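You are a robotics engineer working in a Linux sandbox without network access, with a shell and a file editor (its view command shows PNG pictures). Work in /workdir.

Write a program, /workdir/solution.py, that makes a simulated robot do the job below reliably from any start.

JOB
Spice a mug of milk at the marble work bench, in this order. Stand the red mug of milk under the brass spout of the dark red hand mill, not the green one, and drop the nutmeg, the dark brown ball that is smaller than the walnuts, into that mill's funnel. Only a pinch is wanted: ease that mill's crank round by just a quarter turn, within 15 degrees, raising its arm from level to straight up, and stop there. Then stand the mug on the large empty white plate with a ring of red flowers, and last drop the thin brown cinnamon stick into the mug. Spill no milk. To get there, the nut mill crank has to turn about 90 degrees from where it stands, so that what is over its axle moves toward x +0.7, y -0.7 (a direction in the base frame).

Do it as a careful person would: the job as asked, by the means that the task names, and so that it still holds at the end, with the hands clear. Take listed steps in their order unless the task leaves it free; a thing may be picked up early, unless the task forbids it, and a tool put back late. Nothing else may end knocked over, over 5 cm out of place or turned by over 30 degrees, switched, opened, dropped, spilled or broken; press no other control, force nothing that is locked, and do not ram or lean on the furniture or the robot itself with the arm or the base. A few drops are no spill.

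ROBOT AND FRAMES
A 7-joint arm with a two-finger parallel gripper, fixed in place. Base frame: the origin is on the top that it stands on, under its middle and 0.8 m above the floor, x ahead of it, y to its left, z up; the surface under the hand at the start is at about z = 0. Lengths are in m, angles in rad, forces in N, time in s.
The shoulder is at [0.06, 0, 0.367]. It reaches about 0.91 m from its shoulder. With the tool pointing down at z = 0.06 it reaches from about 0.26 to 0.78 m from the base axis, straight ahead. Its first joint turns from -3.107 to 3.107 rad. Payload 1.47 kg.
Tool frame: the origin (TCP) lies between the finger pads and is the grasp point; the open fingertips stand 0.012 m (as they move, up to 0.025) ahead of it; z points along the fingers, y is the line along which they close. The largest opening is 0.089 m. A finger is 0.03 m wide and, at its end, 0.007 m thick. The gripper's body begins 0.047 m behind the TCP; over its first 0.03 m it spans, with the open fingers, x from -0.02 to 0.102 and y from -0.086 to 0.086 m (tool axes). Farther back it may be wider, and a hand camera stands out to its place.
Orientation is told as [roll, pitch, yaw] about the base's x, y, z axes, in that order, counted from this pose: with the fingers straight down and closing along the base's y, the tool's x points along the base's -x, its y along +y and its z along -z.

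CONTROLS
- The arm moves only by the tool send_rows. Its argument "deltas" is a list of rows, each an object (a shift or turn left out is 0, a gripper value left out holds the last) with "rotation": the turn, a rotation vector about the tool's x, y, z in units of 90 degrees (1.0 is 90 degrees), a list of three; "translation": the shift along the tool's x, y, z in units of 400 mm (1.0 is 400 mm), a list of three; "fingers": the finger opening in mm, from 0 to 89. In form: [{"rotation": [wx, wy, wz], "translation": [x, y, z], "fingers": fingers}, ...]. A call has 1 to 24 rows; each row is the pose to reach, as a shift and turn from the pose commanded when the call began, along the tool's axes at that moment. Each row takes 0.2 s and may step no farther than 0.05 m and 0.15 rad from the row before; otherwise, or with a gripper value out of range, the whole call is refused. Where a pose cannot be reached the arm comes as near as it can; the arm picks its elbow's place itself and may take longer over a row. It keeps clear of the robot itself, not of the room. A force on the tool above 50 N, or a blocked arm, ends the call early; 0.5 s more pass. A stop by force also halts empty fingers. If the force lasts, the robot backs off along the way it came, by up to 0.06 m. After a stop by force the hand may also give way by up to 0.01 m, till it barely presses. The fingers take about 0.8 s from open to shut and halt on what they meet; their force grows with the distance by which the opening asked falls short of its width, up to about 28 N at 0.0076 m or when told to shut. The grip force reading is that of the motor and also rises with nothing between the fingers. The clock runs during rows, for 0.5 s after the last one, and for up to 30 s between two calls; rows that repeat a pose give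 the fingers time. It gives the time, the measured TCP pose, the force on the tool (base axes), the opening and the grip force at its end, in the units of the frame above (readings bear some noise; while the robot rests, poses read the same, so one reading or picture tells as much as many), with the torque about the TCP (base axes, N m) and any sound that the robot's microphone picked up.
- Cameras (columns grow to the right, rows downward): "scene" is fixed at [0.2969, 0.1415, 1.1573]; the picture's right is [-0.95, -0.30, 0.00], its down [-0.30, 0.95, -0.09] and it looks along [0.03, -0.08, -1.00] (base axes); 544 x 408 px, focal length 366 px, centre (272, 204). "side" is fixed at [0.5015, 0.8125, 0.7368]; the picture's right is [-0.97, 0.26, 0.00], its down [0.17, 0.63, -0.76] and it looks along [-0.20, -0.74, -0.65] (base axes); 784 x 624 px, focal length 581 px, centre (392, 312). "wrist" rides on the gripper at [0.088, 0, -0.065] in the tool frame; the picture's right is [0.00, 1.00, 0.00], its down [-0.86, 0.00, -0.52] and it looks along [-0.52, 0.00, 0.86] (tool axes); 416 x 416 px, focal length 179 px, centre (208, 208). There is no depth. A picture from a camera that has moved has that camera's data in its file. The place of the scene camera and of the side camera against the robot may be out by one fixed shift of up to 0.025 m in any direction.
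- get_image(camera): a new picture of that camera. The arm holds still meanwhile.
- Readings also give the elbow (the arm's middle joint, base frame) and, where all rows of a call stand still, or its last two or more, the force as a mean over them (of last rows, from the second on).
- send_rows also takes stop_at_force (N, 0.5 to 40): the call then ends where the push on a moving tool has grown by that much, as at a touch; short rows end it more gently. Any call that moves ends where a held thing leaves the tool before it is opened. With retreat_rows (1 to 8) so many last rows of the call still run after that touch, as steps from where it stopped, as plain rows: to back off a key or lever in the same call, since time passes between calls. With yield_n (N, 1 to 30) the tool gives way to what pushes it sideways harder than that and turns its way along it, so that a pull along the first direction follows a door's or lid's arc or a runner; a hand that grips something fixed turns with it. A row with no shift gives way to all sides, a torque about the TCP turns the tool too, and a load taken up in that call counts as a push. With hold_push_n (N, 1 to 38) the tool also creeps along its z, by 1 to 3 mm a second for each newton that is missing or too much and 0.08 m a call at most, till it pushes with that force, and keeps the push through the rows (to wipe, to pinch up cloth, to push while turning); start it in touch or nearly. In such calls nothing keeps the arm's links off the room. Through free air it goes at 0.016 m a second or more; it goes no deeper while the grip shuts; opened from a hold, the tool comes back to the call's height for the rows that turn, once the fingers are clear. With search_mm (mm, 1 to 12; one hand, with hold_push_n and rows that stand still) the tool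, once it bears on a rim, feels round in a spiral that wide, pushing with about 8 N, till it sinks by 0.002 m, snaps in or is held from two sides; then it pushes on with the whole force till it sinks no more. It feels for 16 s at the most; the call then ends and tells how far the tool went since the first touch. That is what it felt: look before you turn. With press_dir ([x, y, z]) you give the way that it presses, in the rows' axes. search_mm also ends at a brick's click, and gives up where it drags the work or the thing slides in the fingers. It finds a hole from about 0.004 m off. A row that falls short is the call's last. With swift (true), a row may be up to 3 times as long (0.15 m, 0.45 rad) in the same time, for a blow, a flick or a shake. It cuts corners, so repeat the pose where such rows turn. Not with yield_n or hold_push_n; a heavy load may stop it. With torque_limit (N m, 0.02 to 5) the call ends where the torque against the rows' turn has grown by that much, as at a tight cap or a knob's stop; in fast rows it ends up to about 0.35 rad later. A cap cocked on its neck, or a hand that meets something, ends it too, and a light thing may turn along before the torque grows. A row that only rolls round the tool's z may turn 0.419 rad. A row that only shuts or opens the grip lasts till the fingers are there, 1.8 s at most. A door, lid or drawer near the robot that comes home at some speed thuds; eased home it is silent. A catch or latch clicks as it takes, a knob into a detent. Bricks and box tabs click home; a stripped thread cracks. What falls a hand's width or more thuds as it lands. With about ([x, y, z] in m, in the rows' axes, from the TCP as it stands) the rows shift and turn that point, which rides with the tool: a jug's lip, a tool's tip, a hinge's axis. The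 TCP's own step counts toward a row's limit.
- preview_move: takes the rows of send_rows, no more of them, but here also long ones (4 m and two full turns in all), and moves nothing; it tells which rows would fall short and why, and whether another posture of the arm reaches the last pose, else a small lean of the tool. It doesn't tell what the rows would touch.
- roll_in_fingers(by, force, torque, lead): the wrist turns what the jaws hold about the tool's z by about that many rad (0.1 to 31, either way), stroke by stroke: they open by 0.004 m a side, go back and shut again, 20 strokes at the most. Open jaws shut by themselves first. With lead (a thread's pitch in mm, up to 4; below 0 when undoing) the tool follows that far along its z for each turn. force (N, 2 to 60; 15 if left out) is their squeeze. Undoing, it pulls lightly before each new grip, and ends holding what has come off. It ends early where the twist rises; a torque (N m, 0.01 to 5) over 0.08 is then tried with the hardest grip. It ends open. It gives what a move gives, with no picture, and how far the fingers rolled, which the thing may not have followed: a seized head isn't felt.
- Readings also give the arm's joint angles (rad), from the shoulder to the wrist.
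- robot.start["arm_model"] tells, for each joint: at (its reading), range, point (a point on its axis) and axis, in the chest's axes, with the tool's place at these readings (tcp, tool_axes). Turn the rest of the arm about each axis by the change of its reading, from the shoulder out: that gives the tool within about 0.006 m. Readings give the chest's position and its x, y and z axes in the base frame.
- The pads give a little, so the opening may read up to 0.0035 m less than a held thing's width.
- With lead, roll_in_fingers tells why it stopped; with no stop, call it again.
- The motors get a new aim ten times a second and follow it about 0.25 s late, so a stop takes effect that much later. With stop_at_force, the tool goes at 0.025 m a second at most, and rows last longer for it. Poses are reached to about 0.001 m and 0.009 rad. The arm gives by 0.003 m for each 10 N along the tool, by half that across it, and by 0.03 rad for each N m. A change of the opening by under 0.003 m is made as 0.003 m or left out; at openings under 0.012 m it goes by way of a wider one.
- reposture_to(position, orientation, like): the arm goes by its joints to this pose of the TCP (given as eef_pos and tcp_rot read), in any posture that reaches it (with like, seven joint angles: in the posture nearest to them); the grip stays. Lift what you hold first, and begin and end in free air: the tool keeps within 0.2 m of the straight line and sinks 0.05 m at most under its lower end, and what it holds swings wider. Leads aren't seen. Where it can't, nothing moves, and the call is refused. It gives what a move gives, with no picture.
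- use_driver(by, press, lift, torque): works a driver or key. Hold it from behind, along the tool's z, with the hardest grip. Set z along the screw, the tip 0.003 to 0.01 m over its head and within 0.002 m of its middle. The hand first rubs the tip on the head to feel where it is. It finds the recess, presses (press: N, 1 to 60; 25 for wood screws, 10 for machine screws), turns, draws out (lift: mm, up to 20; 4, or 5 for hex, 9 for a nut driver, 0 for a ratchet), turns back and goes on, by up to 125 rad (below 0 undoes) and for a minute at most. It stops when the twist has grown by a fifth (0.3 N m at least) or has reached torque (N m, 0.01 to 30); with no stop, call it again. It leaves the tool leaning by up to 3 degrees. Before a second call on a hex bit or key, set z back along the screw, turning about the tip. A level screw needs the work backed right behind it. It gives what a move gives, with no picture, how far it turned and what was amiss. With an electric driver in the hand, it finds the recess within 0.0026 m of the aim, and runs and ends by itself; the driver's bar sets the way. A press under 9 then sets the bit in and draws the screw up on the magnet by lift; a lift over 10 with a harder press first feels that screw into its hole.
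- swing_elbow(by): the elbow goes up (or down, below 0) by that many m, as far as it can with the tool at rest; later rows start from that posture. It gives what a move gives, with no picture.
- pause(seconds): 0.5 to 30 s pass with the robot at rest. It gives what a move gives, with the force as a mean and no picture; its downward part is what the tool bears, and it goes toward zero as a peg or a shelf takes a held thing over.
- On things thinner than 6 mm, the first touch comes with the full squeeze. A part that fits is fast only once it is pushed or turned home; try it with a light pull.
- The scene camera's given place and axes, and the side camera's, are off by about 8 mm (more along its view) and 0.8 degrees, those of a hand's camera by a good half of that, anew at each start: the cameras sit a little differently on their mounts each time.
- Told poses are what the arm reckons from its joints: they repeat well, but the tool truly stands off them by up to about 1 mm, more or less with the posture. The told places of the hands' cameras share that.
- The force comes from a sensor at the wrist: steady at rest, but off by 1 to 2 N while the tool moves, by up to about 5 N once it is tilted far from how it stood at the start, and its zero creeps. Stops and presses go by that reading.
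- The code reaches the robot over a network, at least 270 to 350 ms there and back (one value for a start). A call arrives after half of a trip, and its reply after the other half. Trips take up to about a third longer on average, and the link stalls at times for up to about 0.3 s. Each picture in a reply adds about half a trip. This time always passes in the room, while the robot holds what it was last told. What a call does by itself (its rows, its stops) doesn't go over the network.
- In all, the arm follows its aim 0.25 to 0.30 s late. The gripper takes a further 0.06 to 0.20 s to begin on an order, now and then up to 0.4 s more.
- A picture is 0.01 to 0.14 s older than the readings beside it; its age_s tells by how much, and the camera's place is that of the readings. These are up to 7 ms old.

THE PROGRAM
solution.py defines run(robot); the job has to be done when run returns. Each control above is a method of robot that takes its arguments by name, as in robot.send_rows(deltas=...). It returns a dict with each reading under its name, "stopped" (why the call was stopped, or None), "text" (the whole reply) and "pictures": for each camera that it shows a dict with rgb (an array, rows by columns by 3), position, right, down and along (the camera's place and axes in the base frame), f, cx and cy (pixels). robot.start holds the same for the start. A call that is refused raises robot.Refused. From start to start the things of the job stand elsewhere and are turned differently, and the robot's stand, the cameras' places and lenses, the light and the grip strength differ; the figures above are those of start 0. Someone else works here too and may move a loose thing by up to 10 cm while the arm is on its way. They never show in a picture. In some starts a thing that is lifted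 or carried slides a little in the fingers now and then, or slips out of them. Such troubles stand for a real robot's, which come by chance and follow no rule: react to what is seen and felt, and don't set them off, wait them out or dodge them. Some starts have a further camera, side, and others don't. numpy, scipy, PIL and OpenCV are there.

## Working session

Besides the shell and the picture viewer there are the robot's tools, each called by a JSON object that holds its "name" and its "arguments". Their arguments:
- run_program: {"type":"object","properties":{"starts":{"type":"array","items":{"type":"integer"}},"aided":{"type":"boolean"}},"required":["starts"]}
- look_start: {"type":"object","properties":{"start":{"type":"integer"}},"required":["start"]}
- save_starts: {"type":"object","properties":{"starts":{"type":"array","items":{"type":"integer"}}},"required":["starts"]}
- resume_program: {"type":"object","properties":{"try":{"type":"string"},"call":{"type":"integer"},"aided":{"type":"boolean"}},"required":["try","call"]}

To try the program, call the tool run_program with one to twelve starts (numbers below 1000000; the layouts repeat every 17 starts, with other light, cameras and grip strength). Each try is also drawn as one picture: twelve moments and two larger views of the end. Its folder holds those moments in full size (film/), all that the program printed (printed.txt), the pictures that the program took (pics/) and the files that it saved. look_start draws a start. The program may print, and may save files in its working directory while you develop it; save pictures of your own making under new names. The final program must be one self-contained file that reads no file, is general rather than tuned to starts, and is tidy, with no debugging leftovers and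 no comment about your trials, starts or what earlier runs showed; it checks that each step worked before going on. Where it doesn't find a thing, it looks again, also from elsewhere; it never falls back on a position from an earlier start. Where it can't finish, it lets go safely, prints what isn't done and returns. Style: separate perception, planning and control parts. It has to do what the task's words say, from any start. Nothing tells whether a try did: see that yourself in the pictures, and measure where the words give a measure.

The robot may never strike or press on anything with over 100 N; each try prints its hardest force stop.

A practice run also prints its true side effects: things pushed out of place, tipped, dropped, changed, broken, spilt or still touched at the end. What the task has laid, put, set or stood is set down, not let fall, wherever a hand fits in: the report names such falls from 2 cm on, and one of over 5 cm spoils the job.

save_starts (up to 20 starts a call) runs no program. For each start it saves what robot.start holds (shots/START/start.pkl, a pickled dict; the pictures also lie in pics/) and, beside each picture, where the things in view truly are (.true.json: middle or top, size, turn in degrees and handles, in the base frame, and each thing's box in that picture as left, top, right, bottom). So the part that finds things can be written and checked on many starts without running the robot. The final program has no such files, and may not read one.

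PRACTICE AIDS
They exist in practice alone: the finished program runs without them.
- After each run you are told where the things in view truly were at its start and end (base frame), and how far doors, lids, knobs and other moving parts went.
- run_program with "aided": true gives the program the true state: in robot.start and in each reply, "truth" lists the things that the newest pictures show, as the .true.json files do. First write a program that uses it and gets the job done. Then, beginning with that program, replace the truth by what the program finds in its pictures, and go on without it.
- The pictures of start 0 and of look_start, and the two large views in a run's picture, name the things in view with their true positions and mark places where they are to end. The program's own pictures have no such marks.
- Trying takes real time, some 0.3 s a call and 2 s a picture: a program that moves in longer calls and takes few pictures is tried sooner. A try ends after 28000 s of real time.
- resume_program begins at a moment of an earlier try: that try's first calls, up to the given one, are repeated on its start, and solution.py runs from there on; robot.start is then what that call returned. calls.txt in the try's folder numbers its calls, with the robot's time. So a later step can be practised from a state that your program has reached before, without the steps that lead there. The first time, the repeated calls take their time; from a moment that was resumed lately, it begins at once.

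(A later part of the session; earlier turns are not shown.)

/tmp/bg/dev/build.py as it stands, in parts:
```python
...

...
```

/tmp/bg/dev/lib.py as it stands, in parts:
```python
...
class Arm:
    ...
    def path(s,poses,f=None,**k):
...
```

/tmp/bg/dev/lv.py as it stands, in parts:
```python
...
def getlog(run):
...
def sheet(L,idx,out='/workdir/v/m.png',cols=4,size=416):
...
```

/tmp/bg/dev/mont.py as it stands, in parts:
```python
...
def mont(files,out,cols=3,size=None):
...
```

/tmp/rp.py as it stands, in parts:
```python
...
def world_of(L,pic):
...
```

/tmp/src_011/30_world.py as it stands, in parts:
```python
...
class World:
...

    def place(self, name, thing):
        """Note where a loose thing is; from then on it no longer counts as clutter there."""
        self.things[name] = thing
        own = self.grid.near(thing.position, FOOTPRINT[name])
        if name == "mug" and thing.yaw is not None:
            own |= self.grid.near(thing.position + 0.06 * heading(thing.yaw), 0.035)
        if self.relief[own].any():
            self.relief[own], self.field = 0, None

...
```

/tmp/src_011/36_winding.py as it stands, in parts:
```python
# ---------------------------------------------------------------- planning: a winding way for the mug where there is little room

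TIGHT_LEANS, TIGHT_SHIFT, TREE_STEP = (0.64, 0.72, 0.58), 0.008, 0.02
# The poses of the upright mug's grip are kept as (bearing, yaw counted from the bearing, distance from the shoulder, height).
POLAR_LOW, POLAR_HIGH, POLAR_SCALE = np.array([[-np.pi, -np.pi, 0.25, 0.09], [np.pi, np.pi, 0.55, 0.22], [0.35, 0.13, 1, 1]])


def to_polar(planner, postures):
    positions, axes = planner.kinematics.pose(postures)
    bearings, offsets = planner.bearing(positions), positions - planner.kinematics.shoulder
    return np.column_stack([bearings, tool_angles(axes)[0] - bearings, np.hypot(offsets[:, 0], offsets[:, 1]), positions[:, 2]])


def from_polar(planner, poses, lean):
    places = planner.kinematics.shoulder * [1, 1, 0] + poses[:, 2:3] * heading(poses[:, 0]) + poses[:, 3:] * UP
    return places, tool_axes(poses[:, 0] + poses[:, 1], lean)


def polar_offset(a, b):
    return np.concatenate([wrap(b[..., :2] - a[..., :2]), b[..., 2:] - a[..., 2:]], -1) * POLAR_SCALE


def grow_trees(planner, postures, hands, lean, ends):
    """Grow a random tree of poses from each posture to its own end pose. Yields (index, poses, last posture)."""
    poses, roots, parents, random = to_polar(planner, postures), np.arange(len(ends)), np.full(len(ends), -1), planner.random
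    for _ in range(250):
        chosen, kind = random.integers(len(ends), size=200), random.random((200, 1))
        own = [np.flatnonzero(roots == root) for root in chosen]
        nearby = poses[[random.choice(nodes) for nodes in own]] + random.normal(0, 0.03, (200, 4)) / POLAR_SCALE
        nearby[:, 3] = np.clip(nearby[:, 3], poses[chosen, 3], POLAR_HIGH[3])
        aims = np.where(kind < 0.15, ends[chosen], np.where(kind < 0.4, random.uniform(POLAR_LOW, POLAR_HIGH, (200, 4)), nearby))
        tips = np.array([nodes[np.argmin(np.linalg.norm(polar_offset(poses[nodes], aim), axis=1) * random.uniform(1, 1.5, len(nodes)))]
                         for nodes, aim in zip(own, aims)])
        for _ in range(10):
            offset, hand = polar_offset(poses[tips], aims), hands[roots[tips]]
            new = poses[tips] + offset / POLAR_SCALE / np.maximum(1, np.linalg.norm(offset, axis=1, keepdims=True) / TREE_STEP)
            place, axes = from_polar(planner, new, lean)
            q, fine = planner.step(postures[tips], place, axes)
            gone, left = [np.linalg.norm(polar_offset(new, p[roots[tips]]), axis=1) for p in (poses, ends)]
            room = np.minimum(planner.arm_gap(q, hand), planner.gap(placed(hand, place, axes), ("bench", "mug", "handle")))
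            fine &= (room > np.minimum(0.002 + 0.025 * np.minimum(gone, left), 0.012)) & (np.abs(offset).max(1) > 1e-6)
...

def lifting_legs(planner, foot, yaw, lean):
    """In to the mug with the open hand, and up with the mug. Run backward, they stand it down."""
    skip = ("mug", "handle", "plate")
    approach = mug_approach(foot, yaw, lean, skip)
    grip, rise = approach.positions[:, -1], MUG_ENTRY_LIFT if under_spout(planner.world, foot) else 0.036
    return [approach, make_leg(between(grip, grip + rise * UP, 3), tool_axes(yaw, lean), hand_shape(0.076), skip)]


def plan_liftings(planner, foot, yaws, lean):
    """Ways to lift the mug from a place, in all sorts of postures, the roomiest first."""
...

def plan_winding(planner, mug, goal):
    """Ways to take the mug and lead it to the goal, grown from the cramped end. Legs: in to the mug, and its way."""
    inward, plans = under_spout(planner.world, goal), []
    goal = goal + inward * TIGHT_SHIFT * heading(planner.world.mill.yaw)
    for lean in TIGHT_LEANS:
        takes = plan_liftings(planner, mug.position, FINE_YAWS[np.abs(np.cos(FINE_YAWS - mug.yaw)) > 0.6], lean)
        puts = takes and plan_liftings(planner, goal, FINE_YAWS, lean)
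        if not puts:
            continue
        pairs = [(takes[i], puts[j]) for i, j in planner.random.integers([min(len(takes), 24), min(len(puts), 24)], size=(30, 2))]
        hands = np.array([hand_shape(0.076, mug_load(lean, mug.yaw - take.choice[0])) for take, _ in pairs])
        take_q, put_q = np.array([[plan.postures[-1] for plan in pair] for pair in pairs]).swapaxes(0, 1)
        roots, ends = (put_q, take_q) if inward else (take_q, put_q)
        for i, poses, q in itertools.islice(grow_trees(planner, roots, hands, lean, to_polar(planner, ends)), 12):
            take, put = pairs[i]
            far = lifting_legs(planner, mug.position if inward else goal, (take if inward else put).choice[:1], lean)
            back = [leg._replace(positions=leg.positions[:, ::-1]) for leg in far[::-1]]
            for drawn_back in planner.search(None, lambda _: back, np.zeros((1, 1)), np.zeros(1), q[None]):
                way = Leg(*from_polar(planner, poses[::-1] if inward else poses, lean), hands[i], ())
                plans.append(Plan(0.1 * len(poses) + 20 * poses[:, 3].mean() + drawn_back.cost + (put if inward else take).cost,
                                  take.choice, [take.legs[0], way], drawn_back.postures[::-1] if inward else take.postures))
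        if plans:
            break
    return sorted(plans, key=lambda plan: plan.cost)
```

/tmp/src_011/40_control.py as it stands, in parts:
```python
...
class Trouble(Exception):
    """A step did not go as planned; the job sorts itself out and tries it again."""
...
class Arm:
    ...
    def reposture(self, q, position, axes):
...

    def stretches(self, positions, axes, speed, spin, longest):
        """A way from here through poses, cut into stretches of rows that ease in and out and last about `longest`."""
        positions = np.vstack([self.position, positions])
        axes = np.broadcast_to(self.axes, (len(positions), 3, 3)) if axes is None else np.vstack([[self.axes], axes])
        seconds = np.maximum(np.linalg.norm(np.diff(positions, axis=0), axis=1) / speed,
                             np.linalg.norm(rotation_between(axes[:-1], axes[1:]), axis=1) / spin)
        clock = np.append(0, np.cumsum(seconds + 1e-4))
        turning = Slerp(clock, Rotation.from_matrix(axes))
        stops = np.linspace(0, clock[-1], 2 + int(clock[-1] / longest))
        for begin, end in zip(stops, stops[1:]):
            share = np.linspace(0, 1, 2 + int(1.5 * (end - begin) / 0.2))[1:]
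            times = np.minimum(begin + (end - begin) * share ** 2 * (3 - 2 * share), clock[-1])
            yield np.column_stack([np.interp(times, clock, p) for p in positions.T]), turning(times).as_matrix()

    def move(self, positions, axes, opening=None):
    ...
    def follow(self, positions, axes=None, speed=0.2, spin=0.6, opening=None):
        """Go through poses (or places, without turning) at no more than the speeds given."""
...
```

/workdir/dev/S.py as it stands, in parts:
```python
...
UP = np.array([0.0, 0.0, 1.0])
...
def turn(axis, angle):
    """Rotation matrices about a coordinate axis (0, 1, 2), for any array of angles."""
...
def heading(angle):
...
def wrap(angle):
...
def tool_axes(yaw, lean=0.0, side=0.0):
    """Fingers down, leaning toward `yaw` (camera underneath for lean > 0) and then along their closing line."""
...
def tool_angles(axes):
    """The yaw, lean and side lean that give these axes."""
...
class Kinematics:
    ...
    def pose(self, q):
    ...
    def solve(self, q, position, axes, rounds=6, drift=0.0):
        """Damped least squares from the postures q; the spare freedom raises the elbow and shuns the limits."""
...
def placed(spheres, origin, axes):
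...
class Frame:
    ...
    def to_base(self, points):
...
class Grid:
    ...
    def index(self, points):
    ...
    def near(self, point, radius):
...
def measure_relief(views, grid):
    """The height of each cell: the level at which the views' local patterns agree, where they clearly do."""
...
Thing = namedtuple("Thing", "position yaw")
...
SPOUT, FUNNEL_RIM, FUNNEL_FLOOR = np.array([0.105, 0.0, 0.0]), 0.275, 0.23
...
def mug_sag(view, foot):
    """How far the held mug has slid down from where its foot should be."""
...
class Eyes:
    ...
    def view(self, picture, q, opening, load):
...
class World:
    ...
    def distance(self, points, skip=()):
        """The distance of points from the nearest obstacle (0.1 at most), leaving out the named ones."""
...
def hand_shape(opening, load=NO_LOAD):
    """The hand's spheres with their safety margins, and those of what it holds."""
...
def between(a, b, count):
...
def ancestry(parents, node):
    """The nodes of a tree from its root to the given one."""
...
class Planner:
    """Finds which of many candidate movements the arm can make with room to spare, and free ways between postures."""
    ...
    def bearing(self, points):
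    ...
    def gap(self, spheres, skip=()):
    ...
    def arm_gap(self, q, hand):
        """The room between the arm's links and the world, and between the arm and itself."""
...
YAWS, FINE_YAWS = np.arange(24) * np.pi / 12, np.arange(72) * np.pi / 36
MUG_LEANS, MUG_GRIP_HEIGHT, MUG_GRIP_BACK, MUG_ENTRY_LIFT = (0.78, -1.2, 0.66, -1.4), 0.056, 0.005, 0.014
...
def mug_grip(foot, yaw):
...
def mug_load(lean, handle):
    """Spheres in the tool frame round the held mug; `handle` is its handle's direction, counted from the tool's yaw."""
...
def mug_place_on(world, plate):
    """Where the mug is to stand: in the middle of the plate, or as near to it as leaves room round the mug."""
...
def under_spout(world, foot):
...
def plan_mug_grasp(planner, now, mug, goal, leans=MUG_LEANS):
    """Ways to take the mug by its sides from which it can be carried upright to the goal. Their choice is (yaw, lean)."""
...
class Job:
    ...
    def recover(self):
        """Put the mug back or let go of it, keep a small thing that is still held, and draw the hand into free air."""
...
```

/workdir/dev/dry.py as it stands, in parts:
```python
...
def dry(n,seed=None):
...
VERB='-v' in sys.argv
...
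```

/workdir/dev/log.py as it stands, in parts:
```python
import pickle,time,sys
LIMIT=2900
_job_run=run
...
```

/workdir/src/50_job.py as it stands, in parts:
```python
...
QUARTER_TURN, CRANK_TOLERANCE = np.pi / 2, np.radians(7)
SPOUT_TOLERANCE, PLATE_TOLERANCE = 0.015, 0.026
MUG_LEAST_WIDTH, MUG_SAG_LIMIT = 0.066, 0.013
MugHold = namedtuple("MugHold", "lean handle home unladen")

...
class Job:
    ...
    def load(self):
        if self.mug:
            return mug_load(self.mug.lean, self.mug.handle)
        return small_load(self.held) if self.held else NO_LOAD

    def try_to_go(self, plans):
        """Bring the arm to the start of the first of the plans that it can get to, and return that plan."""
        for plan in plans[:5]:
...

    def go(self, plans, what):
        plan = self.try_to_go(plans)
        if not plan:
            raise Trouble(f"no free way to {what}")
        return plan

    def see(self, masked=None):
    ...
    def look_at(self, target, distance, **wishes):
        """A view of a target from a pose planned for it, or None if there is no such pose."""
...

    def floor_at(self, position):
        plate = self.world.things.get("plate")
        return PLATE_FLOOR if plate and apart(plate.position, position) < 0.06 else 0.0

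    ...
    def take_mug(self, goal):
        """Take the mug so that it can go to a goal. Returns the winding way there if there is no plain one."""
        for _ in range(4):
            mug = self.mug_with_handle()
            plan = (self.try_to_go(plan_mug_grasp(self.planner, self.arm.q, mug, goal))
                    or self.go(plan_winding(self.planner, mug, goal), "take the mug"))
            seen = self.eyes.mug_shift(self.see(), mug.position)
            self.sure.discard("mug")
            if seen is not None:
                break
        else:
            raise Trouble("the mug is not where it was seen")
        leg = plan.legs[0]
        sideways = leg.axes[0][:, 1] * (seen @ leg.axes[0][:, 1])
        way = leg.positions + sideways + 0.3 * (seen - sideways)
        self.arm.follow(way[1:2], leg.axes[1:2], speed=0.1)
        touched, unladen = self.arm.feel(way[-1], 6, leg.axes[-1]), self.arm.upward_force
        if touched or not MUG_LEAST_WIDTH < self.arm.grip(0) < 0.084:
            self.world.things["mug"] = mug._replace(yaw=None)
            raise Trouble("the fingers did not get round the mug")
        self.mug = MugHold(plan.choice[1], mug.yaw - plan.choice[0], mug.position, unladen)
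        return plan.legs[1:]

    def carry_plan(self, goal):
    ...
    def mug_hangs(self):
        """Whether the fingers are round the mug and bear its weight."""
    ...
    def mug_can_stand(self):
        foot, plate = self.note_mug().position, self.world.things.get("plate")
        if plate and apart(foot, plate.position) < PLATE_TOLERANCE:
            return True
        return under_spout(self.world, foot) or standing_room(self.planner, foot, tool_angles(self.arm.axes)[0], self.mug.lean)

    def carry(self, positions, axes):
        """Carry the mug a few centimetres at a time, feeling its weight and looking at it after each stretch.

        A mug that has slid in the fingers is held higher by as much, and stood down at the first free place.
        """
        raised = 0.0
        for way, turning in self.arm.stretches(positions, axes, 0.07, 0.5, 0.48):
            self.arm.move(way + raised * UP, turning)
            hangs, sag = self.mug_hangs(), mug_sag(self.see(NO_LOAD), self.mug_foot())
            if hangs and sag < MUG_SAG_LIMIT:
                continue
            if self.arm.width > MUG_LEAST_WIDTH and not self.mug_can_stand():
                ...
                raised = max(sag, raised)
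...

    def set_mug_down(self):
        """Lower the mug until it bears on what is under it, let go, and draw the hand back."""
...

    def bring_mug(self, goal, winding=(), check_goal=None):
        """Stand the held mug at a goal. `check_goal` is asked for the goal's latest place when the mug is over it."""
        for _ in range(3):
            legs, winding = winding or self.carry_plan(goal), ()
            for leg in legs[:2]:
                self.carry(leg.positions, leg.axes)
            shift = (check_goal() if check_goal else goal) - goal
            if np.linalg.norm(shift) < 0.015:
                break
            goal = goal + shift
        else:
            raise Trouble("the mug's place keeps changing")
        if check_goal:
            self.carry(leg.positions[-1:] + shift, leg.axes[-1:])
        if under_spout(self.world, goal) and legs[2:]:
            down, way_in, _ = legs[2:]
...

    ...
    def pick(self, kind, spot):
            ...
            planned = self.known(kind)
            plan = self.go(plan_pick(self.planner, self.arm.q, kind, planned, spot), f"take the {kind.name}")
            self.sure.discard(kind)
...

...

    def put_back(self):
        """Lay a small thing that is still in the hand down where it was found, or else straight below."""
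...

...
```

```bash
cd /workdir; export OMP_NUM_THREADS=1 OPENBLAS_NUM_THREADS=1; python3 - <<'E'
def sub(p,a,b):
    s=open(p).read(); assert s.count(a)==1,(p,a,s.count(a)); open(p,'w').write(s.replace(a,b))
w='src/36_winding.py'; j='src/50_job.py'
s=open(w).read(); keep=s[s.index('def lifting_legs'):s.index('def plan_winding')]
open(w,'w').write('''# ---------------------------------------------------------------- planning: a winding way for the mug where there is little room

TIGHT_LEANS, TIGHT_SHIFT, JOINT_STEP = (0.64, 0.72, 0.58), 0.011, 0.06


class UprightWays:
    """Searches the postures in which the held mug is upright and low for a way from one set of them to another."""

    def __init__(self, planner, hand, lean, starts, ends):
        self.planner, self.hand, self.lean, self.roots = planner, hand, lean, [starts, ends]
        self.places = planner.kinematics.pose(np.array([starts[0], ends[0]]))[0]

    def step(self, q, aims):
        """One step from each posture toward its aim, and whether it gets nearer and leaves room."""
        planner, span = self.planner, np.abs(aims - q).max(1, keepdims=True)
        guess = q + (aims - q) / np.maximum(1, span / JOINT_STEP)
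        position, axes = planner.kinematics.pose(guess)
        away = np.linalg.norm((position[:, None] - self.places)[..., :2], axis=-1)
        lowest = np.minimum(self.places[:, 2] + 0.3 * np.maximum(away - 0.09, 0), MUG_GRIP_HEIGHT + 0.04).min(1)
        position[:, 2], axes = np.clip(position[:, 2], lowest, 0.2), tool_axes(tool_angles(axes)[0], self.lean)
        new, fine = planner.step(guess, position, axes)
        room = np.minimum(planner.arm_gap(new, self.hand), planner.gap(placed(self.hand, position, axes), ("bench", "mug", "handle")))
        nearer = np.linalg.norm(aims - q, axis=1) - np.linalg.norm(aims - new, axis=1) > 0.15 * JOINT_STEP
        return new, fine & nearer & (np.abs(new - q).max(1) < 2 * JOINT_STEP) & (room > np.minimum(0.001 + 0.1 * away.min(1), 0.014))

    def walks(self, starts, aims, most):
        """The postures passed from each start toward its aim, and which of the walks arrive."""
        walks, going, arrived = [[q] for q in starts], np.arange(len(starts)), np.zeros(len(starts), bool)
        for _ in range(most):
            q = np.array([walks[i][-1] for i in going]).reshape(-1, 7)
            arrived[going] = np.abs(aims[going] - q).max(1, initial=0) < JOINT_STEP
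            q, going = q[~arrived[going]], going[~arrived[going]]
            if not len(going):
                break
            q, fine = self.step(q, aims[going])
            going = going[fine]
            for i, posture in zip(going, q[fine]):
                walks[i].append(posture)
        return walks, arrived

    def connect(self):
        """Grow trees from both sets, each in turn toward the other and at random. The way where they meet, or None."""
        random, trees = self.planner.random, [(list(roots), [-1] * len(roots)) for roots in self.roots]
        for side in np.arange(90) % 2:
            (nodes, parents), other = trees[side], np.array(trees[1 - side][0])
            own = np.array(nodes)
            met = np.unique(np.append(random.integers(len(other), size=15), np.maximum(len(other) - random.integers(1, 200, 25), 0)))
            rarity = 1 / (cdist(own, own[random.integers(len(own), size=150)]) < 0.5).sum(1).clip(0.5)
            seeds = random.choice(len(own), 50, p=rarity / rarity.sum())
            aims = np.vstack([other[met], own[seeds] + random.normal(0, 0.5, (50, 7))])
            tips = np.append(cdist(other[met], own).argmin(1), seeds)
            for i, (walk, arrived) in enumerate(zip(*self.walks(own[tips], aims, 24))):
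                tip = tips[i]
                for q in walk[1:]:
                    nodes.append(q)
                    parents.append(tip)
                    tip = len(nodes) - 1
                if arrived and i < len(met):
                    way = np.vstack([np.array(nodes)[ancestry(parents, tip)], other[ancestry(trees[1 - side][1], met[i])[::-1]]])
                    return way[::-1] if side else way
        return None

    def shorten(self, way):
        for _ in range(14):
            a = self.planner.random.integers(len(way), size=60)
            b = np.minimum(a + self.planner.random.integers(4, 70, 60), len(way) - 1)
            walks, arrived = self.walks(way[a], way[b], 40)
            gains, untouched = np.where(arrived, b - a - [len(walk) for walk in walks], 0), np.ones(len(way), bool)
            pieces = list(way[:, None])
            for i in np.argsort(-gains)[:np.sum(gains > 0)]:
                if untouched[a[i]:b[i]].all():
                    untouched[a[i]:b[i]], pieces[a[i]:b[i]] = False, [walks[i]] + [way[:0]] * (b[i] - a[i] - 1)
            way = np.vstack(pieces)
        return way

    def stops(self, way):
        """As few of a way's postures as keep the arm on it when it goes straight in its joints from each to the next."""
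        places, kept = self.planner.kinematics.pose(way)[0], [0]
        for i in range(2, len(way)):
            chord = self.planner.kinematics.pose(np.linspace(way[kept[-1]], way[i], 5))[0]
            strays = cdist(places[kept[-1]:i], between(chord[:-1], chord[1:], 8).reshape(-1, 3)).min(1).max()
            if strays > 0.003 or np.linalg.norm(chord[-1] - chord[0]) > 0.05 or np.abs(way[i] - way[kept[-1]]).max() > 0.3:
                kept.append(i - 1)
        return way[kept[1:] + [len(way) - 1]]


'''+keep+'''def plan_winding(planner, mug, goal):
    """A way to take and lift the mug (as a list of one plan), and the postures that lead it on to the goal."""
    goal = goal + under_spout(planner.world, goal) * TIGHT_SHIFT * heading(planner.world.mill.yaw)
    for lean in TIGHT_LEANS:
        takes = plan_liftings(planner, mug.position, FINE_YAWS[np.abs(np.cos(FINE_YAWS - mug.yaw)) > 0.6], lean)
        puts = takes and plan_liftings(planner, goal, FINE_YAWS, lean)
        if not puts:
            continue
        takes = [take for take in takes if abs(wrap(take.choice[0] - takes[0].choice[0])) < 0.3][:12]
        yaws = [take.choice[0] for take in takes]
        hand = hand_shape(0.076, np.unique(np.vstack([mug_load(lean, mug.yaw - yaw) for yaw in set(yaws)]).round(4), axis=0))
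        starts, ends = [np.array([plan.postures[-1] for plan in plans]) for plans in (takes, puts[:12])]
        ways = UprightWays(planner, hand, lean, starts, ends)
        way = ways.connect()
        if way is not None:
            return [takes[cdist(way[:1], starts).argmin()]], ways.stops(ways.shorten(way))
    return [], None
''')
s=open(j).read()
sub(j,'"lean handle home unladen"','"lean handle home unladen trail"')
sub(j,'SPOUT_TOLERANCE, PLATE_TOLERANCE = 0.015, 0.026','SPOUT_TOLERANCE, PLATE_TOLERANCE = 0.018, 0.026')
sub(j,'''    def go(self, plans, what):
        plan = self.try_to_go(plans)
        if not plan:
            raise Trouble(f"no free way to {what}")
        return plan
''','''    def go(self, plans, what, *places):
        """Like try_to_go, but if no plan will do, what is in the way at the given places is looked at afresh."""
        plan = self.try_to_go(plans)
        if not plan:
            for place in places:
                self.look_round(place)
            raise Trouble(f"no free way to {what}")
        return plan
''')
sub(j,'''    def floor_at(self, position):''','''    def look_round(self, centre):
        """Measure the clutter round a place again, from all sides."""
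        views = []
        for yaw in self.planner.bearing(centre) + np.arange(5) * 0.4 * np.pi:
            views += filter(None, [self.look_at(centre + 0.03 * heading(yaw), 0.42, tilts=(0.25, 0.4), yaw=yaw)])
        if len(views) > 3:
            self.world.lower_relief(measure_relief(views, self.world.grid), centre, 0.2)

    def floor_at(self, position):''')
sub(j,'''            plan = (self.try_to_go(plan_mug_grasp(self.planner, self.arm.q, mug, goal))
                    or self.go(plan_winding(self.planner, mug, goal), "take the mug"))
''','''            plan, winding = self.try_to_go(plan_mug_grasp(self.planner, self.arm.q, mug, goal)), None
            if not plan:
                plans, winding = plan_winding(self.planner, mug, goal)
                plan = self.go(plans, "take the mug", mug.position, goal)
''')
sub(j,'''        self.mug = MugHold(plan.choice[1], mug.yaw - plan.choice[0], mug.position, unladen)
        return plan.legs[1:]
''','''        self.mug = MugHold(plan.choice[1], mug.yaw - plan.choice[0], mug.position, unladen, [])
        for lift in plan.legs[1:]:
            self.carry(lift.positions[-1:], lift.axes[-1:])
        return winding
''')
sub(j,'''    def carry(self, positions, axes):
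        """Carry the mug a few centimetres at a time, feeling its weight and looking at it after each stretch.

        A mug that has slid in the fingers is held higher by as much, and stood down at the first free place.
        """
        raised = 0.0
        for way, turning in self.arm.stretches(positions, axes, 0.07, 0.5, 0.48):
            self.arm.move(way + raised * UP, turning)
''','''    def carry(self, positions, axes, postures=None):
        """Carry the mug a few centimetres at a time, feeling its weight and looking at it after each stretch.

        With postures, the arm goes by its joints from each pose to the next.
        A mug that has slid in the fingers is held higher by as much, and stood down at the first free place.
        """
        raised = 0.0
        stretches = self.arm.stretches(positions, axes, 0.07, 0.5, 0.48) if postures is None else zip(positions[:, None], axes[:, None])
        for i, (way, turning) in enumerate(stretches):
            self.mug.trail.append((self.arm.q, self.arm.position, self.arm.axes))
            if postures is None:
                self.arm.move(way + raised * UP, turning)
            else:
                self.arm.shift_to(postures[i], way[-1] + raised * UP, turning[-1])
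''')
sub(j,'''    def bring_mug(self, goal, winding=(), check_goal=None):
        """Stand the held mug at a goal. `check_goal` is asked for the goal's latest place when the mug is over it."""
        for _ in range(3):
            legs, winding = winding or self.carry_plan(goal), ()
            for leg in legs[:2]:
                self.carry(leg.positions, leg.axes)
            shift = (check_goal() if check_goal else goal) - goal
            if np.linalg.norm(shift) < 0.015:
                break
            goal = goal + shift
        else:
            raise Trouble("the mug's place keeps changing")
        if check_goal:
            self.carry(leg.positions[-1:] + shift, leg.axes[-1:])
''','''    def bring_mug(self, goal, winding=None, check_goal=None):
        """Stand the held mug at a goal. `check_goal` is asked for the goal's latest place when the mug is over it."""
        for _ in range(3):
            legs = self.carry_plan(goal) if winding is None else []
            for leg in legs[:2]:
                self.carry(leg.positions, leg.axes)
            if not legs:
                self.carry(*self.kinematics.pose(winding), winding)
            shift = (check_goal() if check_goal else goal) - goal
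            if np.linalg.norm(shift) < 0.015:
                break
            goal, winding = goal + shift, None
        else:
            raise Trouble("the mug's place keeps changing")
        if check_goal:
            self.carry([self.arm.position + shift], [self.arm.axes])
''')
sub(j,'''        if self.mug:
            return self.set_mug_down()
''','''        if self.mug:
            self.retrace()
            return self.set_mug_down()
''')
sub(j,'''    def put_back(self):''','''    def retrace(self):
        """Take the mug back along the way it came, until it is over a place where it can stand."""
        while self.mug.trail and self.mug_hangs() and not self.mug_can_stand():
            self.arm.shift_to(*self.mug.trail.pop())

    def put_back(self):''')
sub(j,'''            try:
                step()
                return True
''','''            try:
                if self.mug:
                    self.set_mug_down()
                step()
                return True
''')
sub(j,'''f"take the {kind.name}")''','''f"take the {kind.name}", planned.position)''')
sub('src/40_control.py','''    def stretches(self''','''    def shift_to(self, q, position, axes):
        """Go to a pose close by: in the posture q if the robot will, and else straight."""
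        try:
            self.reposture(q, position, axes)
        except Refusal:
            self.follow([position], [axes], speed=0.06, spin=0.4)

    def stretches(self''')
sub('src/30_world.py','''    def place(self, name, thing):''','''    def lower_relief(self, relief, centre, radius):
        """Round a place, keep only as much of the clutter as a second measurement confirms."""
        confirmed = np.minimum(self.relief, ndimage.grey_dilation(relief, 7))
        self.relief, self.field = np.where(self.grid.near(centre, radius), confirmed, self.relief), None

    def place(self, name, thing):''')
E
python3 dev/build.py; cat > /tmp/w1.py <<'E'
import sys; sys.path.insert(0,'/workdir/dev'); sys.path.insert(0,'/tmp')
from rp import *
L=getlog('011_start36'); 
for seed in range(int(sys.argv[1]),int(sys.argv[2])):
    w=world_of(L,12); P=Planner(L['k'],w); P.random=np.random.default_rng(seed); mug=w.things['mug']
    for goal in (w.mill.to_base(SPOUT+[0.002,0,0]),None):
        if goal is None: goal=mug_place_on(w,w.things['plate'])
        t=time.time(); plans,way=plan_winding(P,mug,goal)
        if not plans: print(seed,'none',round(time.time()-t)); break
        p,a=P.kinematics.pose(way); yaw=tool_angles(a)[0]
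        print(seed,'t',round(time.time()-t),'n',len(way),'len %.2f'%np.linalg.norm(np.diff(p,axis=0),axis=1).sum(),'z',p[:,2].min().round(3),p[:,2].max().round(3),'lean',plans[0].choice[1],'yaw',np.degrees([yaw[0],yaw[-1]]).round(),'q4max',way[:,3].max().round(2),way[0].round(1),way[-1].round(1))
        foot=(p[-1]-mug_grip(np.zeros(3),yaw[-1]))*[1,1,0]; mug=w.things['mug']=Thing(foot,mug.yaw-plans[0].choice[0]+yaw[-1])
E
timeout 500 python3 /tmp/w1.py 0 4
```

```text
0 none 22
1 none 23
2 none 21
3 none 20
```

```bash
cd /workdir; export OMP_NUM_THREADS=1 OPENBLAS_NUM_THREADS=1; cat > /tmp/w2.py <<'E'
import sys; sys.path.insert(0,'/workdir/dev'); sys.path.insert(0,'/tmp')
from rp import *
L=getlog('011_start36'); w=world_of(L,12); P=Planner(L['k'],w); mug=w.things['mug']; lean=0.64
goal=w.mill.to_base(SPOUT+[0.013,0,0])
takes = plan_liftings(P, mug.position, FINE_YAWS[np.abs(np.cos(FINE_YAWS - mug.yaw)) > 0.6], lean); puts=plan_liftings(P,goal,FINE_YAWS,lean)
for t in takes[:14]: print('take',round(t.cost,1),np.degrees(wrap(t.choice[0])).round(),t.postures[-1].round(2))
for t in puts: print('put',round(t.cost,1),np.degrees(wrap(t.choice[0])).round(),t.postures[-1].round(2))
hand=hand_shape(0.076,mug_load(lean,mug.yaw-takes[0].choice[0]))
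starts, ends = [np.array([plan.postures[-1] for plan in plans]) for plans in (takes[:12], puts[:12])]
U=UprightWays(P,hand,lean,starts,ends)
pos,ax=P.kinematics.pose(ends); print(P.arm_gap(ends,hand).round(3),P.gap(placed(hand,pos,ax),("bench","mug","handle")).round(3))
real=U.walks; ALL=[[],[]]; n=[0]
def spy(a,b,m):
    r=real(a,b,m); ALL[n[0]%2]+= [q for x in r[0] for q in x[1:]]; n[0]+=1; return r
U.walks=spy; t=time.time(); print(U.connect() is None,time.time()-t)
im=np.full((700,700,3),255,np.uint8)
for A,c in zip(ALL,((255,0,0),(0,0,255))):
    A=np.array(A); print(len(A),A.min(0).round(1),A.max(0).round(1))
    for p in P.kinematics.pose(A)[0]: cv2.circle(im,(int(350-500*p[1]),int(350-500*p[0])),1,c,-1)
cv2.imwrite('/workdir/v/m.png',im)
E
timeout 500 python3 /tmp/w2.py
```

```text
take 0.1 5.0 [-2.08  0.79 -1.06  2.31  0.6   1.22 -0.62]
take 0.1 -5.0 [-2.57  0.48 -0.63  2.33  0.31  1.1  -0.25]
take 0.3 55.0 [-1.72  0.68 -1.08  2.54  0.28  0.82 -0.92]
take 0.3 55.0 [-2.49  0.32 -0.42  2.53 -0.38  0.85 -0.41]
take 0.5 30.0 [-2.18  0.52 -0.81  2.41  0.15  0.97 -0.54]
take 0.7 -15.0 [-1.99  1.29 -1.34  2.24  1.05  1.69 -0.72]
take 0.8 55.0 [-1.45  1.24 -1.27  2.47  0.88  1.14 -1.39]
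take 0.9 55.0 [-2.02  1.23 -1.14  2.04 -2.45 -1.05  1.76]
take 1.0 65.0 [-2.04  0.37 -0.8   2.6  -0.31  0.74 -0.58]
take 1.9 15.0 [-2.49  1.12 -0.88  1.83 -2.56 -1.22  2.35]
take 2.3 10.0 [-2.9   0.39 -0.23  2.35 -0.02  1.04 -0.16]
take 2.3 -15.0 [-1.47 -1.41 -1.78  2.24 -1.03  1.67  0.97]
take 2.9 70.0 [-2.84  0.25 -0.04  2.6  -0.71  0.83 -0.33]
take 3.1 65.0 [-0.18 -0.29 -2.73  2.56 -0.77  0.94 -0.23]
put 1.6 25.0 [-2.15  0.86  0.79  2.67 -2.65 -0.05 -2.42]
put 1.8 25.0 [-2.06  0.77  1.09  2.68  2.56 -0.04 -0.98]
put 1.9 25.0 [ 1.09 -0.74 -2.02  2.71  2.42 -0.02 -0.79]
put 1.9 -75.0 [ 1.28  0.83 -0.71  2.64  2.5  -0.12  2.64]
put 2.2 -75.0 [-1.85 -0.83  2.43  2.65  2.46 -0.12  2.68]
put 3.6 -60.0 [ 1.54  0.93 -0.85  2.76  2.69  0.11  2.35]
put 4.2 -65.0 [-1.73 -0.87  2.29  2.69  2.82  0.01  2.17]
put 4.7 25.0 [ 0.8  -1.46 -1.83  2.91  1.23 -0.77  0.19]
put 4.9 25.0 [-0.51  0.79 -0.59  2.87 -1.22 -1.15  2.76]
put 6.0 -55.0 [ 1.33  0.68 -1.05  2.79 -2.84  0.17  1.1 ]
put 17.8 25.0 [ 2.91 -0.97  2.38  2.84 -1.18 -1.39  2.88]
[0.038 0.037 0.038 0.019 0.023 0.02  0.022 0.02  0.038 0.008 0.038] [0.012 0.012 0.012 0.002 0.002 0.012 0.011 0.012 0.012 0.013 0.012]
True 4.457711935043335
9257 [-3.  -2.  -3.   0.5 -3.  -1.6 -3. ] [0.2 2.  0.6 3.  2.5 2.8 3. ]
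1193 [-2.5 -1.9 -2.1  2.3 -3.  -1.5 -2.6] [3.  1.1 2.6 3.  3.  0.5 3. ]
```

View /workdir/v/m.png

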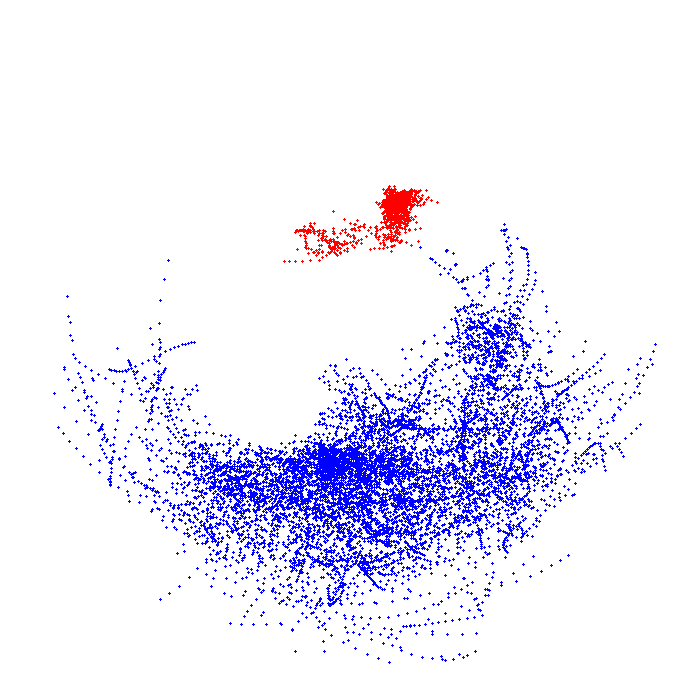

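```bash
cd /workdir; export OMP_NUM_THREADS=1 OPENBLAS_NUM_THREADS=1; python3 - <<'E'
w='src/36_winding.py'; s=open(w).read(); a=s.index('    def connect(self)'); b=s.index('    def shorten')
s=s[:a]+'''    def ventures(self, nodes, count):
        """Nodes from thinly settled places, and for each a posture to head for, at a pose a little way off."""
        kinematics, random = self.planner.kinematics, self.planner.random
        places, axes = kinematics.pose(nodes)
        cells = np.column_stack([places / 0.03, nodes[:, ::2] / 0.8]).round()
        _, cell, crowd = np.unique(cells, axis=0, return_inverse=True, return_counts=True)
        chance = (1 + np.linalg.norm(places - places[0], axis=1) / 0.05) / crowd[cell.ravel()] ** 1.5
        seeds = random.choice(len(nodes), count, p=chance / chance.sum())
        aims, turned = places[seeds] + random.normal(0, 0.04, (count, 3)), turn(2, random.normal(0, 0.25, count)) @ axes[seeds]
        return seeds, kinematics.solve(nodes[seeds] + random.normal(0, 0.15, (count, 7)), aims, turned, 5, 0.05)[0]

    def connect(self):
        """Grow trees from both sets, toward each other and at random, the smaller more often. The way where they meet, or None."""
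        random, trees = self.planner.random, [(list(roots), [-1] * len(roots)) for roots in self.roots]
        for count in range(100):
            side = int(len(trees[1][0]) < len(trees[0][0])) ^ (count % 5 == 4)
            (nodes, parents), other = trees[side], np.array(trees[1 - side][0])
            own, met = np.array(nodes), random.permutation(len(other))[:600]
            gaps = cdist(other[met], own)
            nearest = np.argsort(gaps.min(1) * random.uniform(1, 2, len(met)))[:30]
            (seeds, aims), met = self.ventures(own, 90), met[nearest]
            tips = np.append(gaps[nearest].argmin(1), seeds)
            for i, (walk, arrived) in enumerate(zip(*self.walks(own[tips], np.vstack([other[met], aims]), 30))):
                tip = tips[i]
                for q in walk[1:]:
                    nodes.append(q)
                    parents.append(tip)
                    tip = len(nodes) - 1
                if arrived and i < len(met):
                    way = np.vstack([np.array(nodes)[ancestry(parents, tip)], other[ancestry(trees[1 - side][1], met[i])[::-1]]])
                    return way[::-1] if side else way
        return None

'''+s[b:]
open(w,'w').write(s)
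E
python3 dev/build.py; timeout 500 python3 /tmp/w1.py 0 4
```

```text
0 t 48 n 29 len 1.08 z 0.07 0.2 lean 0.58 yaw [ 30. -55.] q4max 2.97 [-1.8  0.8 -1.2  2.4  0.5  1.2 -0.8] [ 1.2  0.6 -1.1  2.8 -2.8  0.2  0.9]
0 t 10 n 42 len 1.46 z 0.07 0.2 lean 0.64 yaw [11. 30.] q4max 2.77 [ 0.9 -0.9 -2.2  2.8 -2.9  0.2 -1.9] [-2.7  0.7 -1.   2.3  0.   0.7 -1.1]
1 t 29 n 30 len 1.00 z 0.07 0.188 lean 0.72 yaw [ -3. -70.] q4max 3.0 [-2.1  1.  -1.1  2.2  0.7  1.5 -0.6] [ 1.4  1.  -0.7  2.6  2.6 -0.1  2.6]
1 t 13 n 42 len 1.40 z 0.088 0.184 lean 0.64 yaw [-67.   5.] q4max 2.92 [ 1.6  0.8 -0.9  2.8  2.7 -0.   2.3] [-2.6  1.3 -1.3  2.1  0.8  1.3 -1.3]
2 t 22 n 34 len 1.24 z 0.07 0.2 lean 0.72 yaw [ 22. -60.] q4max 2.95 [-2.1  0.8 -1.   2.2  0.4  1.3 -0.7] [ 1.5  0.9 -1.   2.7 -2.9  0.1  1.5]
2 none 32
3 t 9 n 33 len 1.19 z 0.07 0.2 lean 0.64 yaw [ 34. -50.] q4max 2.95 [-1.8  0.8 -1.2  2.3  0.5  1.2 -0.9] [ 1.6  0.9 -0.9  2.8  2.9  0.2  1.9]
3 t 36 n 36 len 1.22 z 0.095 0.182 lean 0.58 yaw [-64.  20.] q4max 2.92 [ 1.5  0.7 -1.   2.8  2.9  0.   2. ] [-2.5  1.1 -1.2  2.2  0.7  1.  -1.5]
```

```bash
cd /workdir; export OMP_NUM_THREADS=1 OPENBLAS_NUM_THREADS=1; cat dev/dry.py | head -120; timeout 560 python3 dev/dry.py 2 2:1 0 6 2>&1 | tail -30
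```

```text
"""Dry run of the whole job: perception replaced by the truth, simple grasp physics."""
import sys,time,signal; sys.path.insert(0,'/workdir/dev')
import numpy as np, S
from S import *
from data import load,millframe
from fake import Fake
class Sim(Fake):
    def __init__(s,n,seed=None):
        Fake.__init__(s,n); T=s.T; h,u,w=millframe(T); s.mill=Frame(h,np.arctan2(u[1],u[0])); s.things={}; s.grasp=None; s.crank=0.; s.log=[]
        for name,key in(('mug','enamel mug'),('plate','dessert plate'),(NUTMEG,'nutmeg'),(CINNAMON,'cinnamon stick')):
            p=np.array(T[key]['centre']); y=np.radians(T[key]['yaw'])
            if name=='mug': p=p*[1,1,0]-0.015*heading(y)
            if name=='plate': p=p*[1,1,0]
            s.things[name]=Thing(p,y)
        s.relief=np.load('/workdir/dev/relief0.npy'); g=bench_grid(s.mill,0.003)
        s.relief[(g.local[...,0]>0.45)|((s.relief==np.float64(0.1))&(np.abs(g.local[...,1])<0.5))]=0
        s.relief[box_distance(g.points+0.08*UP,STAND_LOW,STAND_HIGH)<0.01]=0
        if seed is not None:
            r=np.random.default_rng(seed+1000*n)
            for name in s.things:
                for _ in range(100):
                    p=s.things[name].position+heading(r.uniform(0,7))*r.uniform(0.03,0.1); R={'mug':.075,'plate':.1,NUTMEG:.02,CINNAMON:.04}
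                    if (all(apart(p,t.position)>R[name]+R[o]+0.02 for o,t in s.things.items() if o!=name) and s.relief[g.near(p,R[name]+0.02)].max(initial=0)<0.012
                        and box_distance(p*[1,1,0]+0.08*UP,STAND_LOW,STAND_HIGH)>R[name]+0.01 and 0.25<s.mill.to_local(p)[0]<0.73-R[name]):
                        s.things[name]=Thing(p,s.things[name].yaw+r.uniform(-3,3)); break
    def track(s):
        if s.grasp:
            n,off,yaw=s.grasp; p,R=s.k.pose(s.q)
            if n=='crank': l=s.mill.to_local(p+R@off); s.crank=np.arctan2(l[2]-0.19,l[0])
            else: s.things[n]=Thing(p+R@off,yaw+np.arctan2(-R[0,1],R[1,1]))
    def reply(s,dt):
        s.track(); r=Fake.reply(s,dt); r['grasp_force']=15 if s.grasp else 0
        if s.grasp and s.grasp[0]=='mug' and s.things['mug'].position[2]>s.floor()+0.001: r['ft_force']=[0,0,-2.3]
        return r
    def reposture_to(s,position,orientation,like=None):
        if s.grasp and like[5]*s.q[5]<0: print('refused',end=' '); raise s.Refused('no way')
        return Fake.reposture_to(s,position,orientation,like)
    def floor(s): return 0.006 if apart(s.things['mug'].position,s.things['plate'].position)<0.06 else 0
    def send_rows(s,deltas,**k):
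        w0=s.w; f=deltas[-1].get('fingers'); stop=None; p,R=s.k.pose(s.q)
        if 'stop_at_force' in k:
            low=s.things['mug'].position[2]-s.floor() if s.grasp and s.grasp[0]=='mug' else p[2]-0.025*-R[2,2]-0.015*abs(R[2,0])
            for i,d in enumerate(deltas):
                dz=(R@d['translation'])[2]*0.4
                if low+dz<0:
                    deltas=deltas[:i]+[dict(d,translation=list(np.array(d['translation'])*max(low,0)/-dz))]; stop='force'; break
        r=Fake.send_rows(s,deltas,**k); p,R=s.k.pose(s.q)
        if f is not None:
            if s.grasp and f/1000>w0: s.grasp=None
            for n,t in list(s.things.items())+[('crank',Thing(s.mill.to_base(knob_centre(np.array(s.crank))),0))]:
                c=t.position+(0.056*UP if n=='mug' else 0); w={'mug':0.075,'crank':0.022,'plate':-1}.get(n) or n.width
                if f/1000<w-0.002 and np.linalg.norm(c-p)<0.03:
                    s.grasp=(n,R.T@(t.position-p),t.yaw-np.arctan2(-R[0,1],R[1,1])); s.w=w; s.log.append(f'{called(n)[:3]} tilt{np.degrees(np.arccos(min(1,-R[2,2]))):.0f}{"u" if R[2,0]<0 else "t"}')
        r=s.reply(-0.35); r['stopped']=stop; return r
def dry(n,seed=None):
    sim=Sim(n,seed)
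    S.make_view=lambda *a:object(); S.spot_mill=lambda v:sim.mill; S.fit_mill=lambda v,m:sim.mill; S.measure_relief=lambda v,g:sim.relief.copy(); S.crank_angle=lambda v,m:sim.crank
    Eyes.view=lambda *a:object(); Eyes.calibrate=lambda *a:True; Eyes.mug_shift=lambda s,v,p:np.zeros(3)
    Eyes.find=lambda s,name,v,c,reach,floor=0:sim.things[name] if apart(sim.things[name].position,c)<reach+0.2 and sim.things[name].position[2]<0.04 else None
    S.mug_sag=lambda v,f:0.0
    for n_ in ('funnel_filled',):
        if hasattr(S,n_): setattr(S,n_,lambda *a:True)
    t=time.time(); print(f'== {n} {seed}',end=' '); S.run(sim)
    print(f'   wall {time.time()-t:.0f} sim {sim.t:.0f} calls {sim.calls}',sim.log,{k:round(v,1) for k,v in TIMES.items()},flush=True); TIMES.clear()
TIMES={}
def timed(o,name):
    f=getattr(o,name)
    def g(*a,**k):
        t=time.time(); r=f(*a,**k); TIMES[name]=TIMES.get(name,0)+time.time()-t
        if name.startswith('plan_') and name!='plan_mug_carry' and VERB: print('   ',name,len(r),r and (round(r[0].cost,1),r[0].choice.round(2),r[0].postures[0].round(2)),round(time.time()-t,1))
        if name=='plan_winding' and r: P=r[0].legs[1].positions; print('      way',len(P),'zmax %.2f'%P[:,2].max(),'len %.2f'%np.linalg.norm(np.diff(P,axis=0),axis=1).sum(),'t %.0f'%(time.time()-t),[round(p.cost,1) for p in r])
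        if name=='plan_mug_carry' and VERB: print('      carry',len(r),r and (round(r[0].cost,1),r[0].choice.round(2)),round(time.time()-t,1))
        if name=='route' and (r is None or VERB and len(r)>1): print('    route',r and len(r),a[1].round(2),a[2].round(2),a[0].room(np.array(a[1:3]),a[3]).round(3))
        return r
    setattr(o,name,g)
VERB='-v' in sys.argv
for n in ('plan_look','plan_mug_grasp','plan_winding','plan_mug_carry','plan_pick','plan_drop','plan_delivery','plan_crank'): timed(S,n)
timed(Planner,'route')
if __name__=='__main__':
    for a in sys.argv[1:]:
        if a[0]!='-':
            signal.alarm(280); dry(*[int(x) for x in a.split(':')])
== 2 None Traceback (most recent call last):
  File "/workdir/dev/dry.py", line 82, in <module>
    signal.alarm(280); dry(*[int(x) for x in a.split(':')])
                       ~~~^^^^^^^^^^^^^^^^^^^^^^^^^^^^^^^^^
  File "/workdir/dev/dry.py", line 63, in dry
    t=time.time(); print(f'== {n} {seed}',end=' '); S.run(sim)
                                                    ~~~~~^^^^^
  File "/workdir/dev/S.py", line 2172, in run
    if not job.attempt(step):
           ~~~~~~~~~~~^^^^^^
  File "/workdir/dev/S.py", line 2154, in attempt
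    step()
    ~~~~^^
  File "/workdir/dev/S.py", line 1951, in mug_to_mill
    self.bring_mug(goal, self.take_mug(goal))
                         ~~~~~~~~~~~~~^^^^^^
  File "/workdir/dev/S.py", line 1838, in take_mug
    plans, winding = plan_winding(self.planner, mug, goal)
                     ~~~~~~~~~~~~^^^^^^^^^^^^^^^^^^^^^^^^^
  File "/workdir/dev/dry.py", line 71, in g
    if name=='plan_winding' and r: P=r[0].legs[1].positions; print('      way',len(P),'zmax %.2f'%P[:,2].max(),'len %.2f'%np.linalg.norm(np.diff(P,axis=0),axis=1).sum(),'t %.0f'%(time.time()-t),[round(p.cost,1) for p in r])
                                     ^^^^^^^^^
AttributeError: 'list' object has no attribute 'legs'
```

```bash
cd /workdir; export OMP_NUM_THREADS=1 OPENBLAS_NUM_THREADS=1; python3 - <<'E'
p='dev/dry.py'; s=open(p).read()
a=s.index("        if name=='plan_winding' and r:"); b=s.index("        if name=='plan_mug_carry' and VERB")
s=s[:a]+"        if name=='plan_winding': print('      way',r[0] and len(r[1]),'t %.0f'%(time.time()-t))\n"+s[b:]
s=s.replace("name!='plan_mug_carry' and VERB","name not in('plan_mug_carry','plan_winding') and VERB").replace("lambda v,m:sim.crank","lambda *a:sim.crank").replace("like[5]*s.q[5]<0:","like[5]*s.q[5]<0 and abs(like[5]-s.q[5])>0.4:")
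open(p,'w').write(s)
E
timeout 560 python3 dev/dry.py 0 6 2 2:1 2>&1 | tail -30
```

```text
== 0 None The job is done.
   wall 9 sim 217 calls 222 ['mug tilt45u', 'nut tilt17u', 'cra tilt50u', 'mug tilt45u', 'cin tilt26u'] {'plan_look': 0.5, 'route': 0.3, 'plan_mug_carry': 4.2, 'plan_mug_grasp': 2.4, 'plan_delivery': 2.1, 'plan_pick': 1.5, 'plan_crank': 0.3}
== 6 None The job is done.
   wall 8 sim 225 calls 219 ['mug tilt45u', 'nut tilt0u', 'cra tilt61t', 'mug tilt45u', 'cin tilt0t'] {'plan_look': 0.5, 'route': 0.2, 'plan_mug_carry': 3.6, 'plan_mug_grasp': 2.1, 'plan_delivery': 1.9, 'plan_pick': 1.3, 'plan_crank': 0.3}
== 2 None       way 33 t 19
      way 42 t 27
The job is done.
   wall 74 sim 295 calls 315 ['mug tilt37u', 'nut tilt17t', 'cra tilt61u', 'mug tilt33u', 'cin tilt0t'] {'plan_look': 0.5, 'route': 5.2, 'plan_mug_carry': 19.4, 'plan_mug_grasp': 19.7, 'plan_winding': 46.1, 'plan_delivery': 1.9, 'plan_pick': 1.3, 'plan_crank': 0.3}
== 2 1       way 30 t 29
      way 29 t 34
    route None [ 0.59  0.56  1.43  2.39 -0.92  0.84  1.64] [-1.25  0.53 -0.9   2.24  0.69  0.68 -2.15] [0.052 0.052]
The job is done.
   wall 120 sim 289 calls 289 ['mug tilt41u', 'nut tilt9u', 'cra tilt50t', 'mug tilt33u', 'cin tilt0t'] {'plan_look': 0.5, 'route': 30.6, 'plan_mug_carry': 21.6, 'plan_mug_grasp': 21.9, 'plan_winding': 62.4, 'plan_delivery': 3.1, 'plan_pick': 1.3, 'plan_crank': 0.2}
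```

```bash
cd /workdir; export OMP_NUM_THREADS=1 OPENBLAS_NUM_THREADS=1; python3 - <<'E'
def sub(p,a,b):
    s=open(p).read(); assert s.count(a)==1,(p,a,s.count(a)); open(p,'w').write(s.replace(a,b))
sub('src/50_job.py','''                if self.mug:
                    self.set_mug_down()
                step()''','''                if self.mug:
                    self.recover()
                step()''')
E
sed -i "s/^LIMIT=2900/LIMIT=2750/; s/>680/>640/" dev/log.py
python3 dev/build.py dev/log.py; python3 -m pyflakes dev/S.py 2>/dev/null; timeout 100 python3 dev/dry.py 3 | tail -2
cat > /tmp/t.py <<'E'
import sys; sys.path.insert(0,'/workdir/dev'); sys.path.insert(0,'/tmp')
from rp import *
L=getlog('011_start53'); w=world_of(L,12); before=w.relief.copy()
V=[view(L,i) for i in range(8,13)]
w.lower_relief(measure_relief(V,w.grid),w.things['mug'].position,0.2); print(w.relief.dtype,(before>0).sum(),(w.relief>0).sum(),w.distance(np.array([[0.,0.4,0.1]])))
L=getlog('011_start40'); v=view(L,100); print(mug_sag(v,np.array([0.5,0,0.03])))
E
python3 /tmp/t.py; rm -rf /tmp/src_012; cp -r src /tmp/src_012
```

```text
== 3 None The job is done.
   wall 9 sim 220 calls 227 ['mug tilt45u', 'nut tilt0u', 'cra tilt50u', 'mug tilt45u', 'cin tilt26u'] {'plan_look': 0.5, 'route': 0.3, 'plan_mug_carry': 4.2, 'plan_mug_grasp': 2.4, 'plan_delivery': 2.4, 'plan_pick': 1.6, 'plan_crank': 0.3}
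float64 32334 32334 [-0.001]
0.004
```

```bash
cd /workdir; export OMP_NUM_THREADS=1 OPENBLAS_NUM_THREADS=1; cat > /tmp/t.py <<'E'
import sys; sys.path.insert(0,'/workdir/dev'); sys.path.insert(0,'/tmp')
from rp import *
L=getlog('011_start53'); w=world_of(L,12); before=w.relief.copy()
V=[view(L,i) for i in range(13)]
for v in V: print(v.tag[:30],v.position)
r=measure_relief(V[8:],w.grid); m=w.grid.near(w.things['mug'].position,0.2)
print((before[m]>0).sum(),(r[m]>0).sum(),np.unique(r[m]))
ims=sheet(L,range(13),None,size=300)
mont(ims+[cv2.resize(cv2.applyColorMap(np.uint8(np.clip(x/0.2,0,1)*255),cv2.COLORMAP_JET),(300,300)) for x in (before,r)],'/workdir/v/m.png',5)
E
python3 /tmp/t.py
```

```text
look_at<survey [-0.15   0.247  0.478]
look_at<survey [0.144 0.099 0.46 ]
look_at<survey [ 0.188 -0.102  0.459]
look_at<survey [ 0.163 -0.213  0.478]
look_at<survey [ 0.256 -0.346  0.459]
look_at<survey [-0.111 -0.328  0.478]
look_at<survey [-0.157 -0.121  0.478]
look_at<survey [-0.152  0.074  0.478]
look_at<locate<known<mug_to_mi [-0.204 -0.017  0.278]
look_at<locate<known<mug_to_mi [-0.201 -0.018  0.277]
look_at<locate<known<mug_to_mi [-0.201 -0.018  0.277]
look_at<locate<known<mug_to_mi [-0.201 -0.018  0.277]
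look_at<locate<known<mug_to_mi [-0.201 -0.018  0.277]
1042 7829 [0.    0.015 0.02  0.025 0.03  0.035 0.04  0.045 0.05  0.055 0.06  0.065 0.07  0.075 0.08  0.085 0.09  0.095 0.1   0.105 0.11  0.115 0.12  0.125 0.13  0.135 0.14  0.145 0.15  0.155 0.16  0.165 0.17 ]
```

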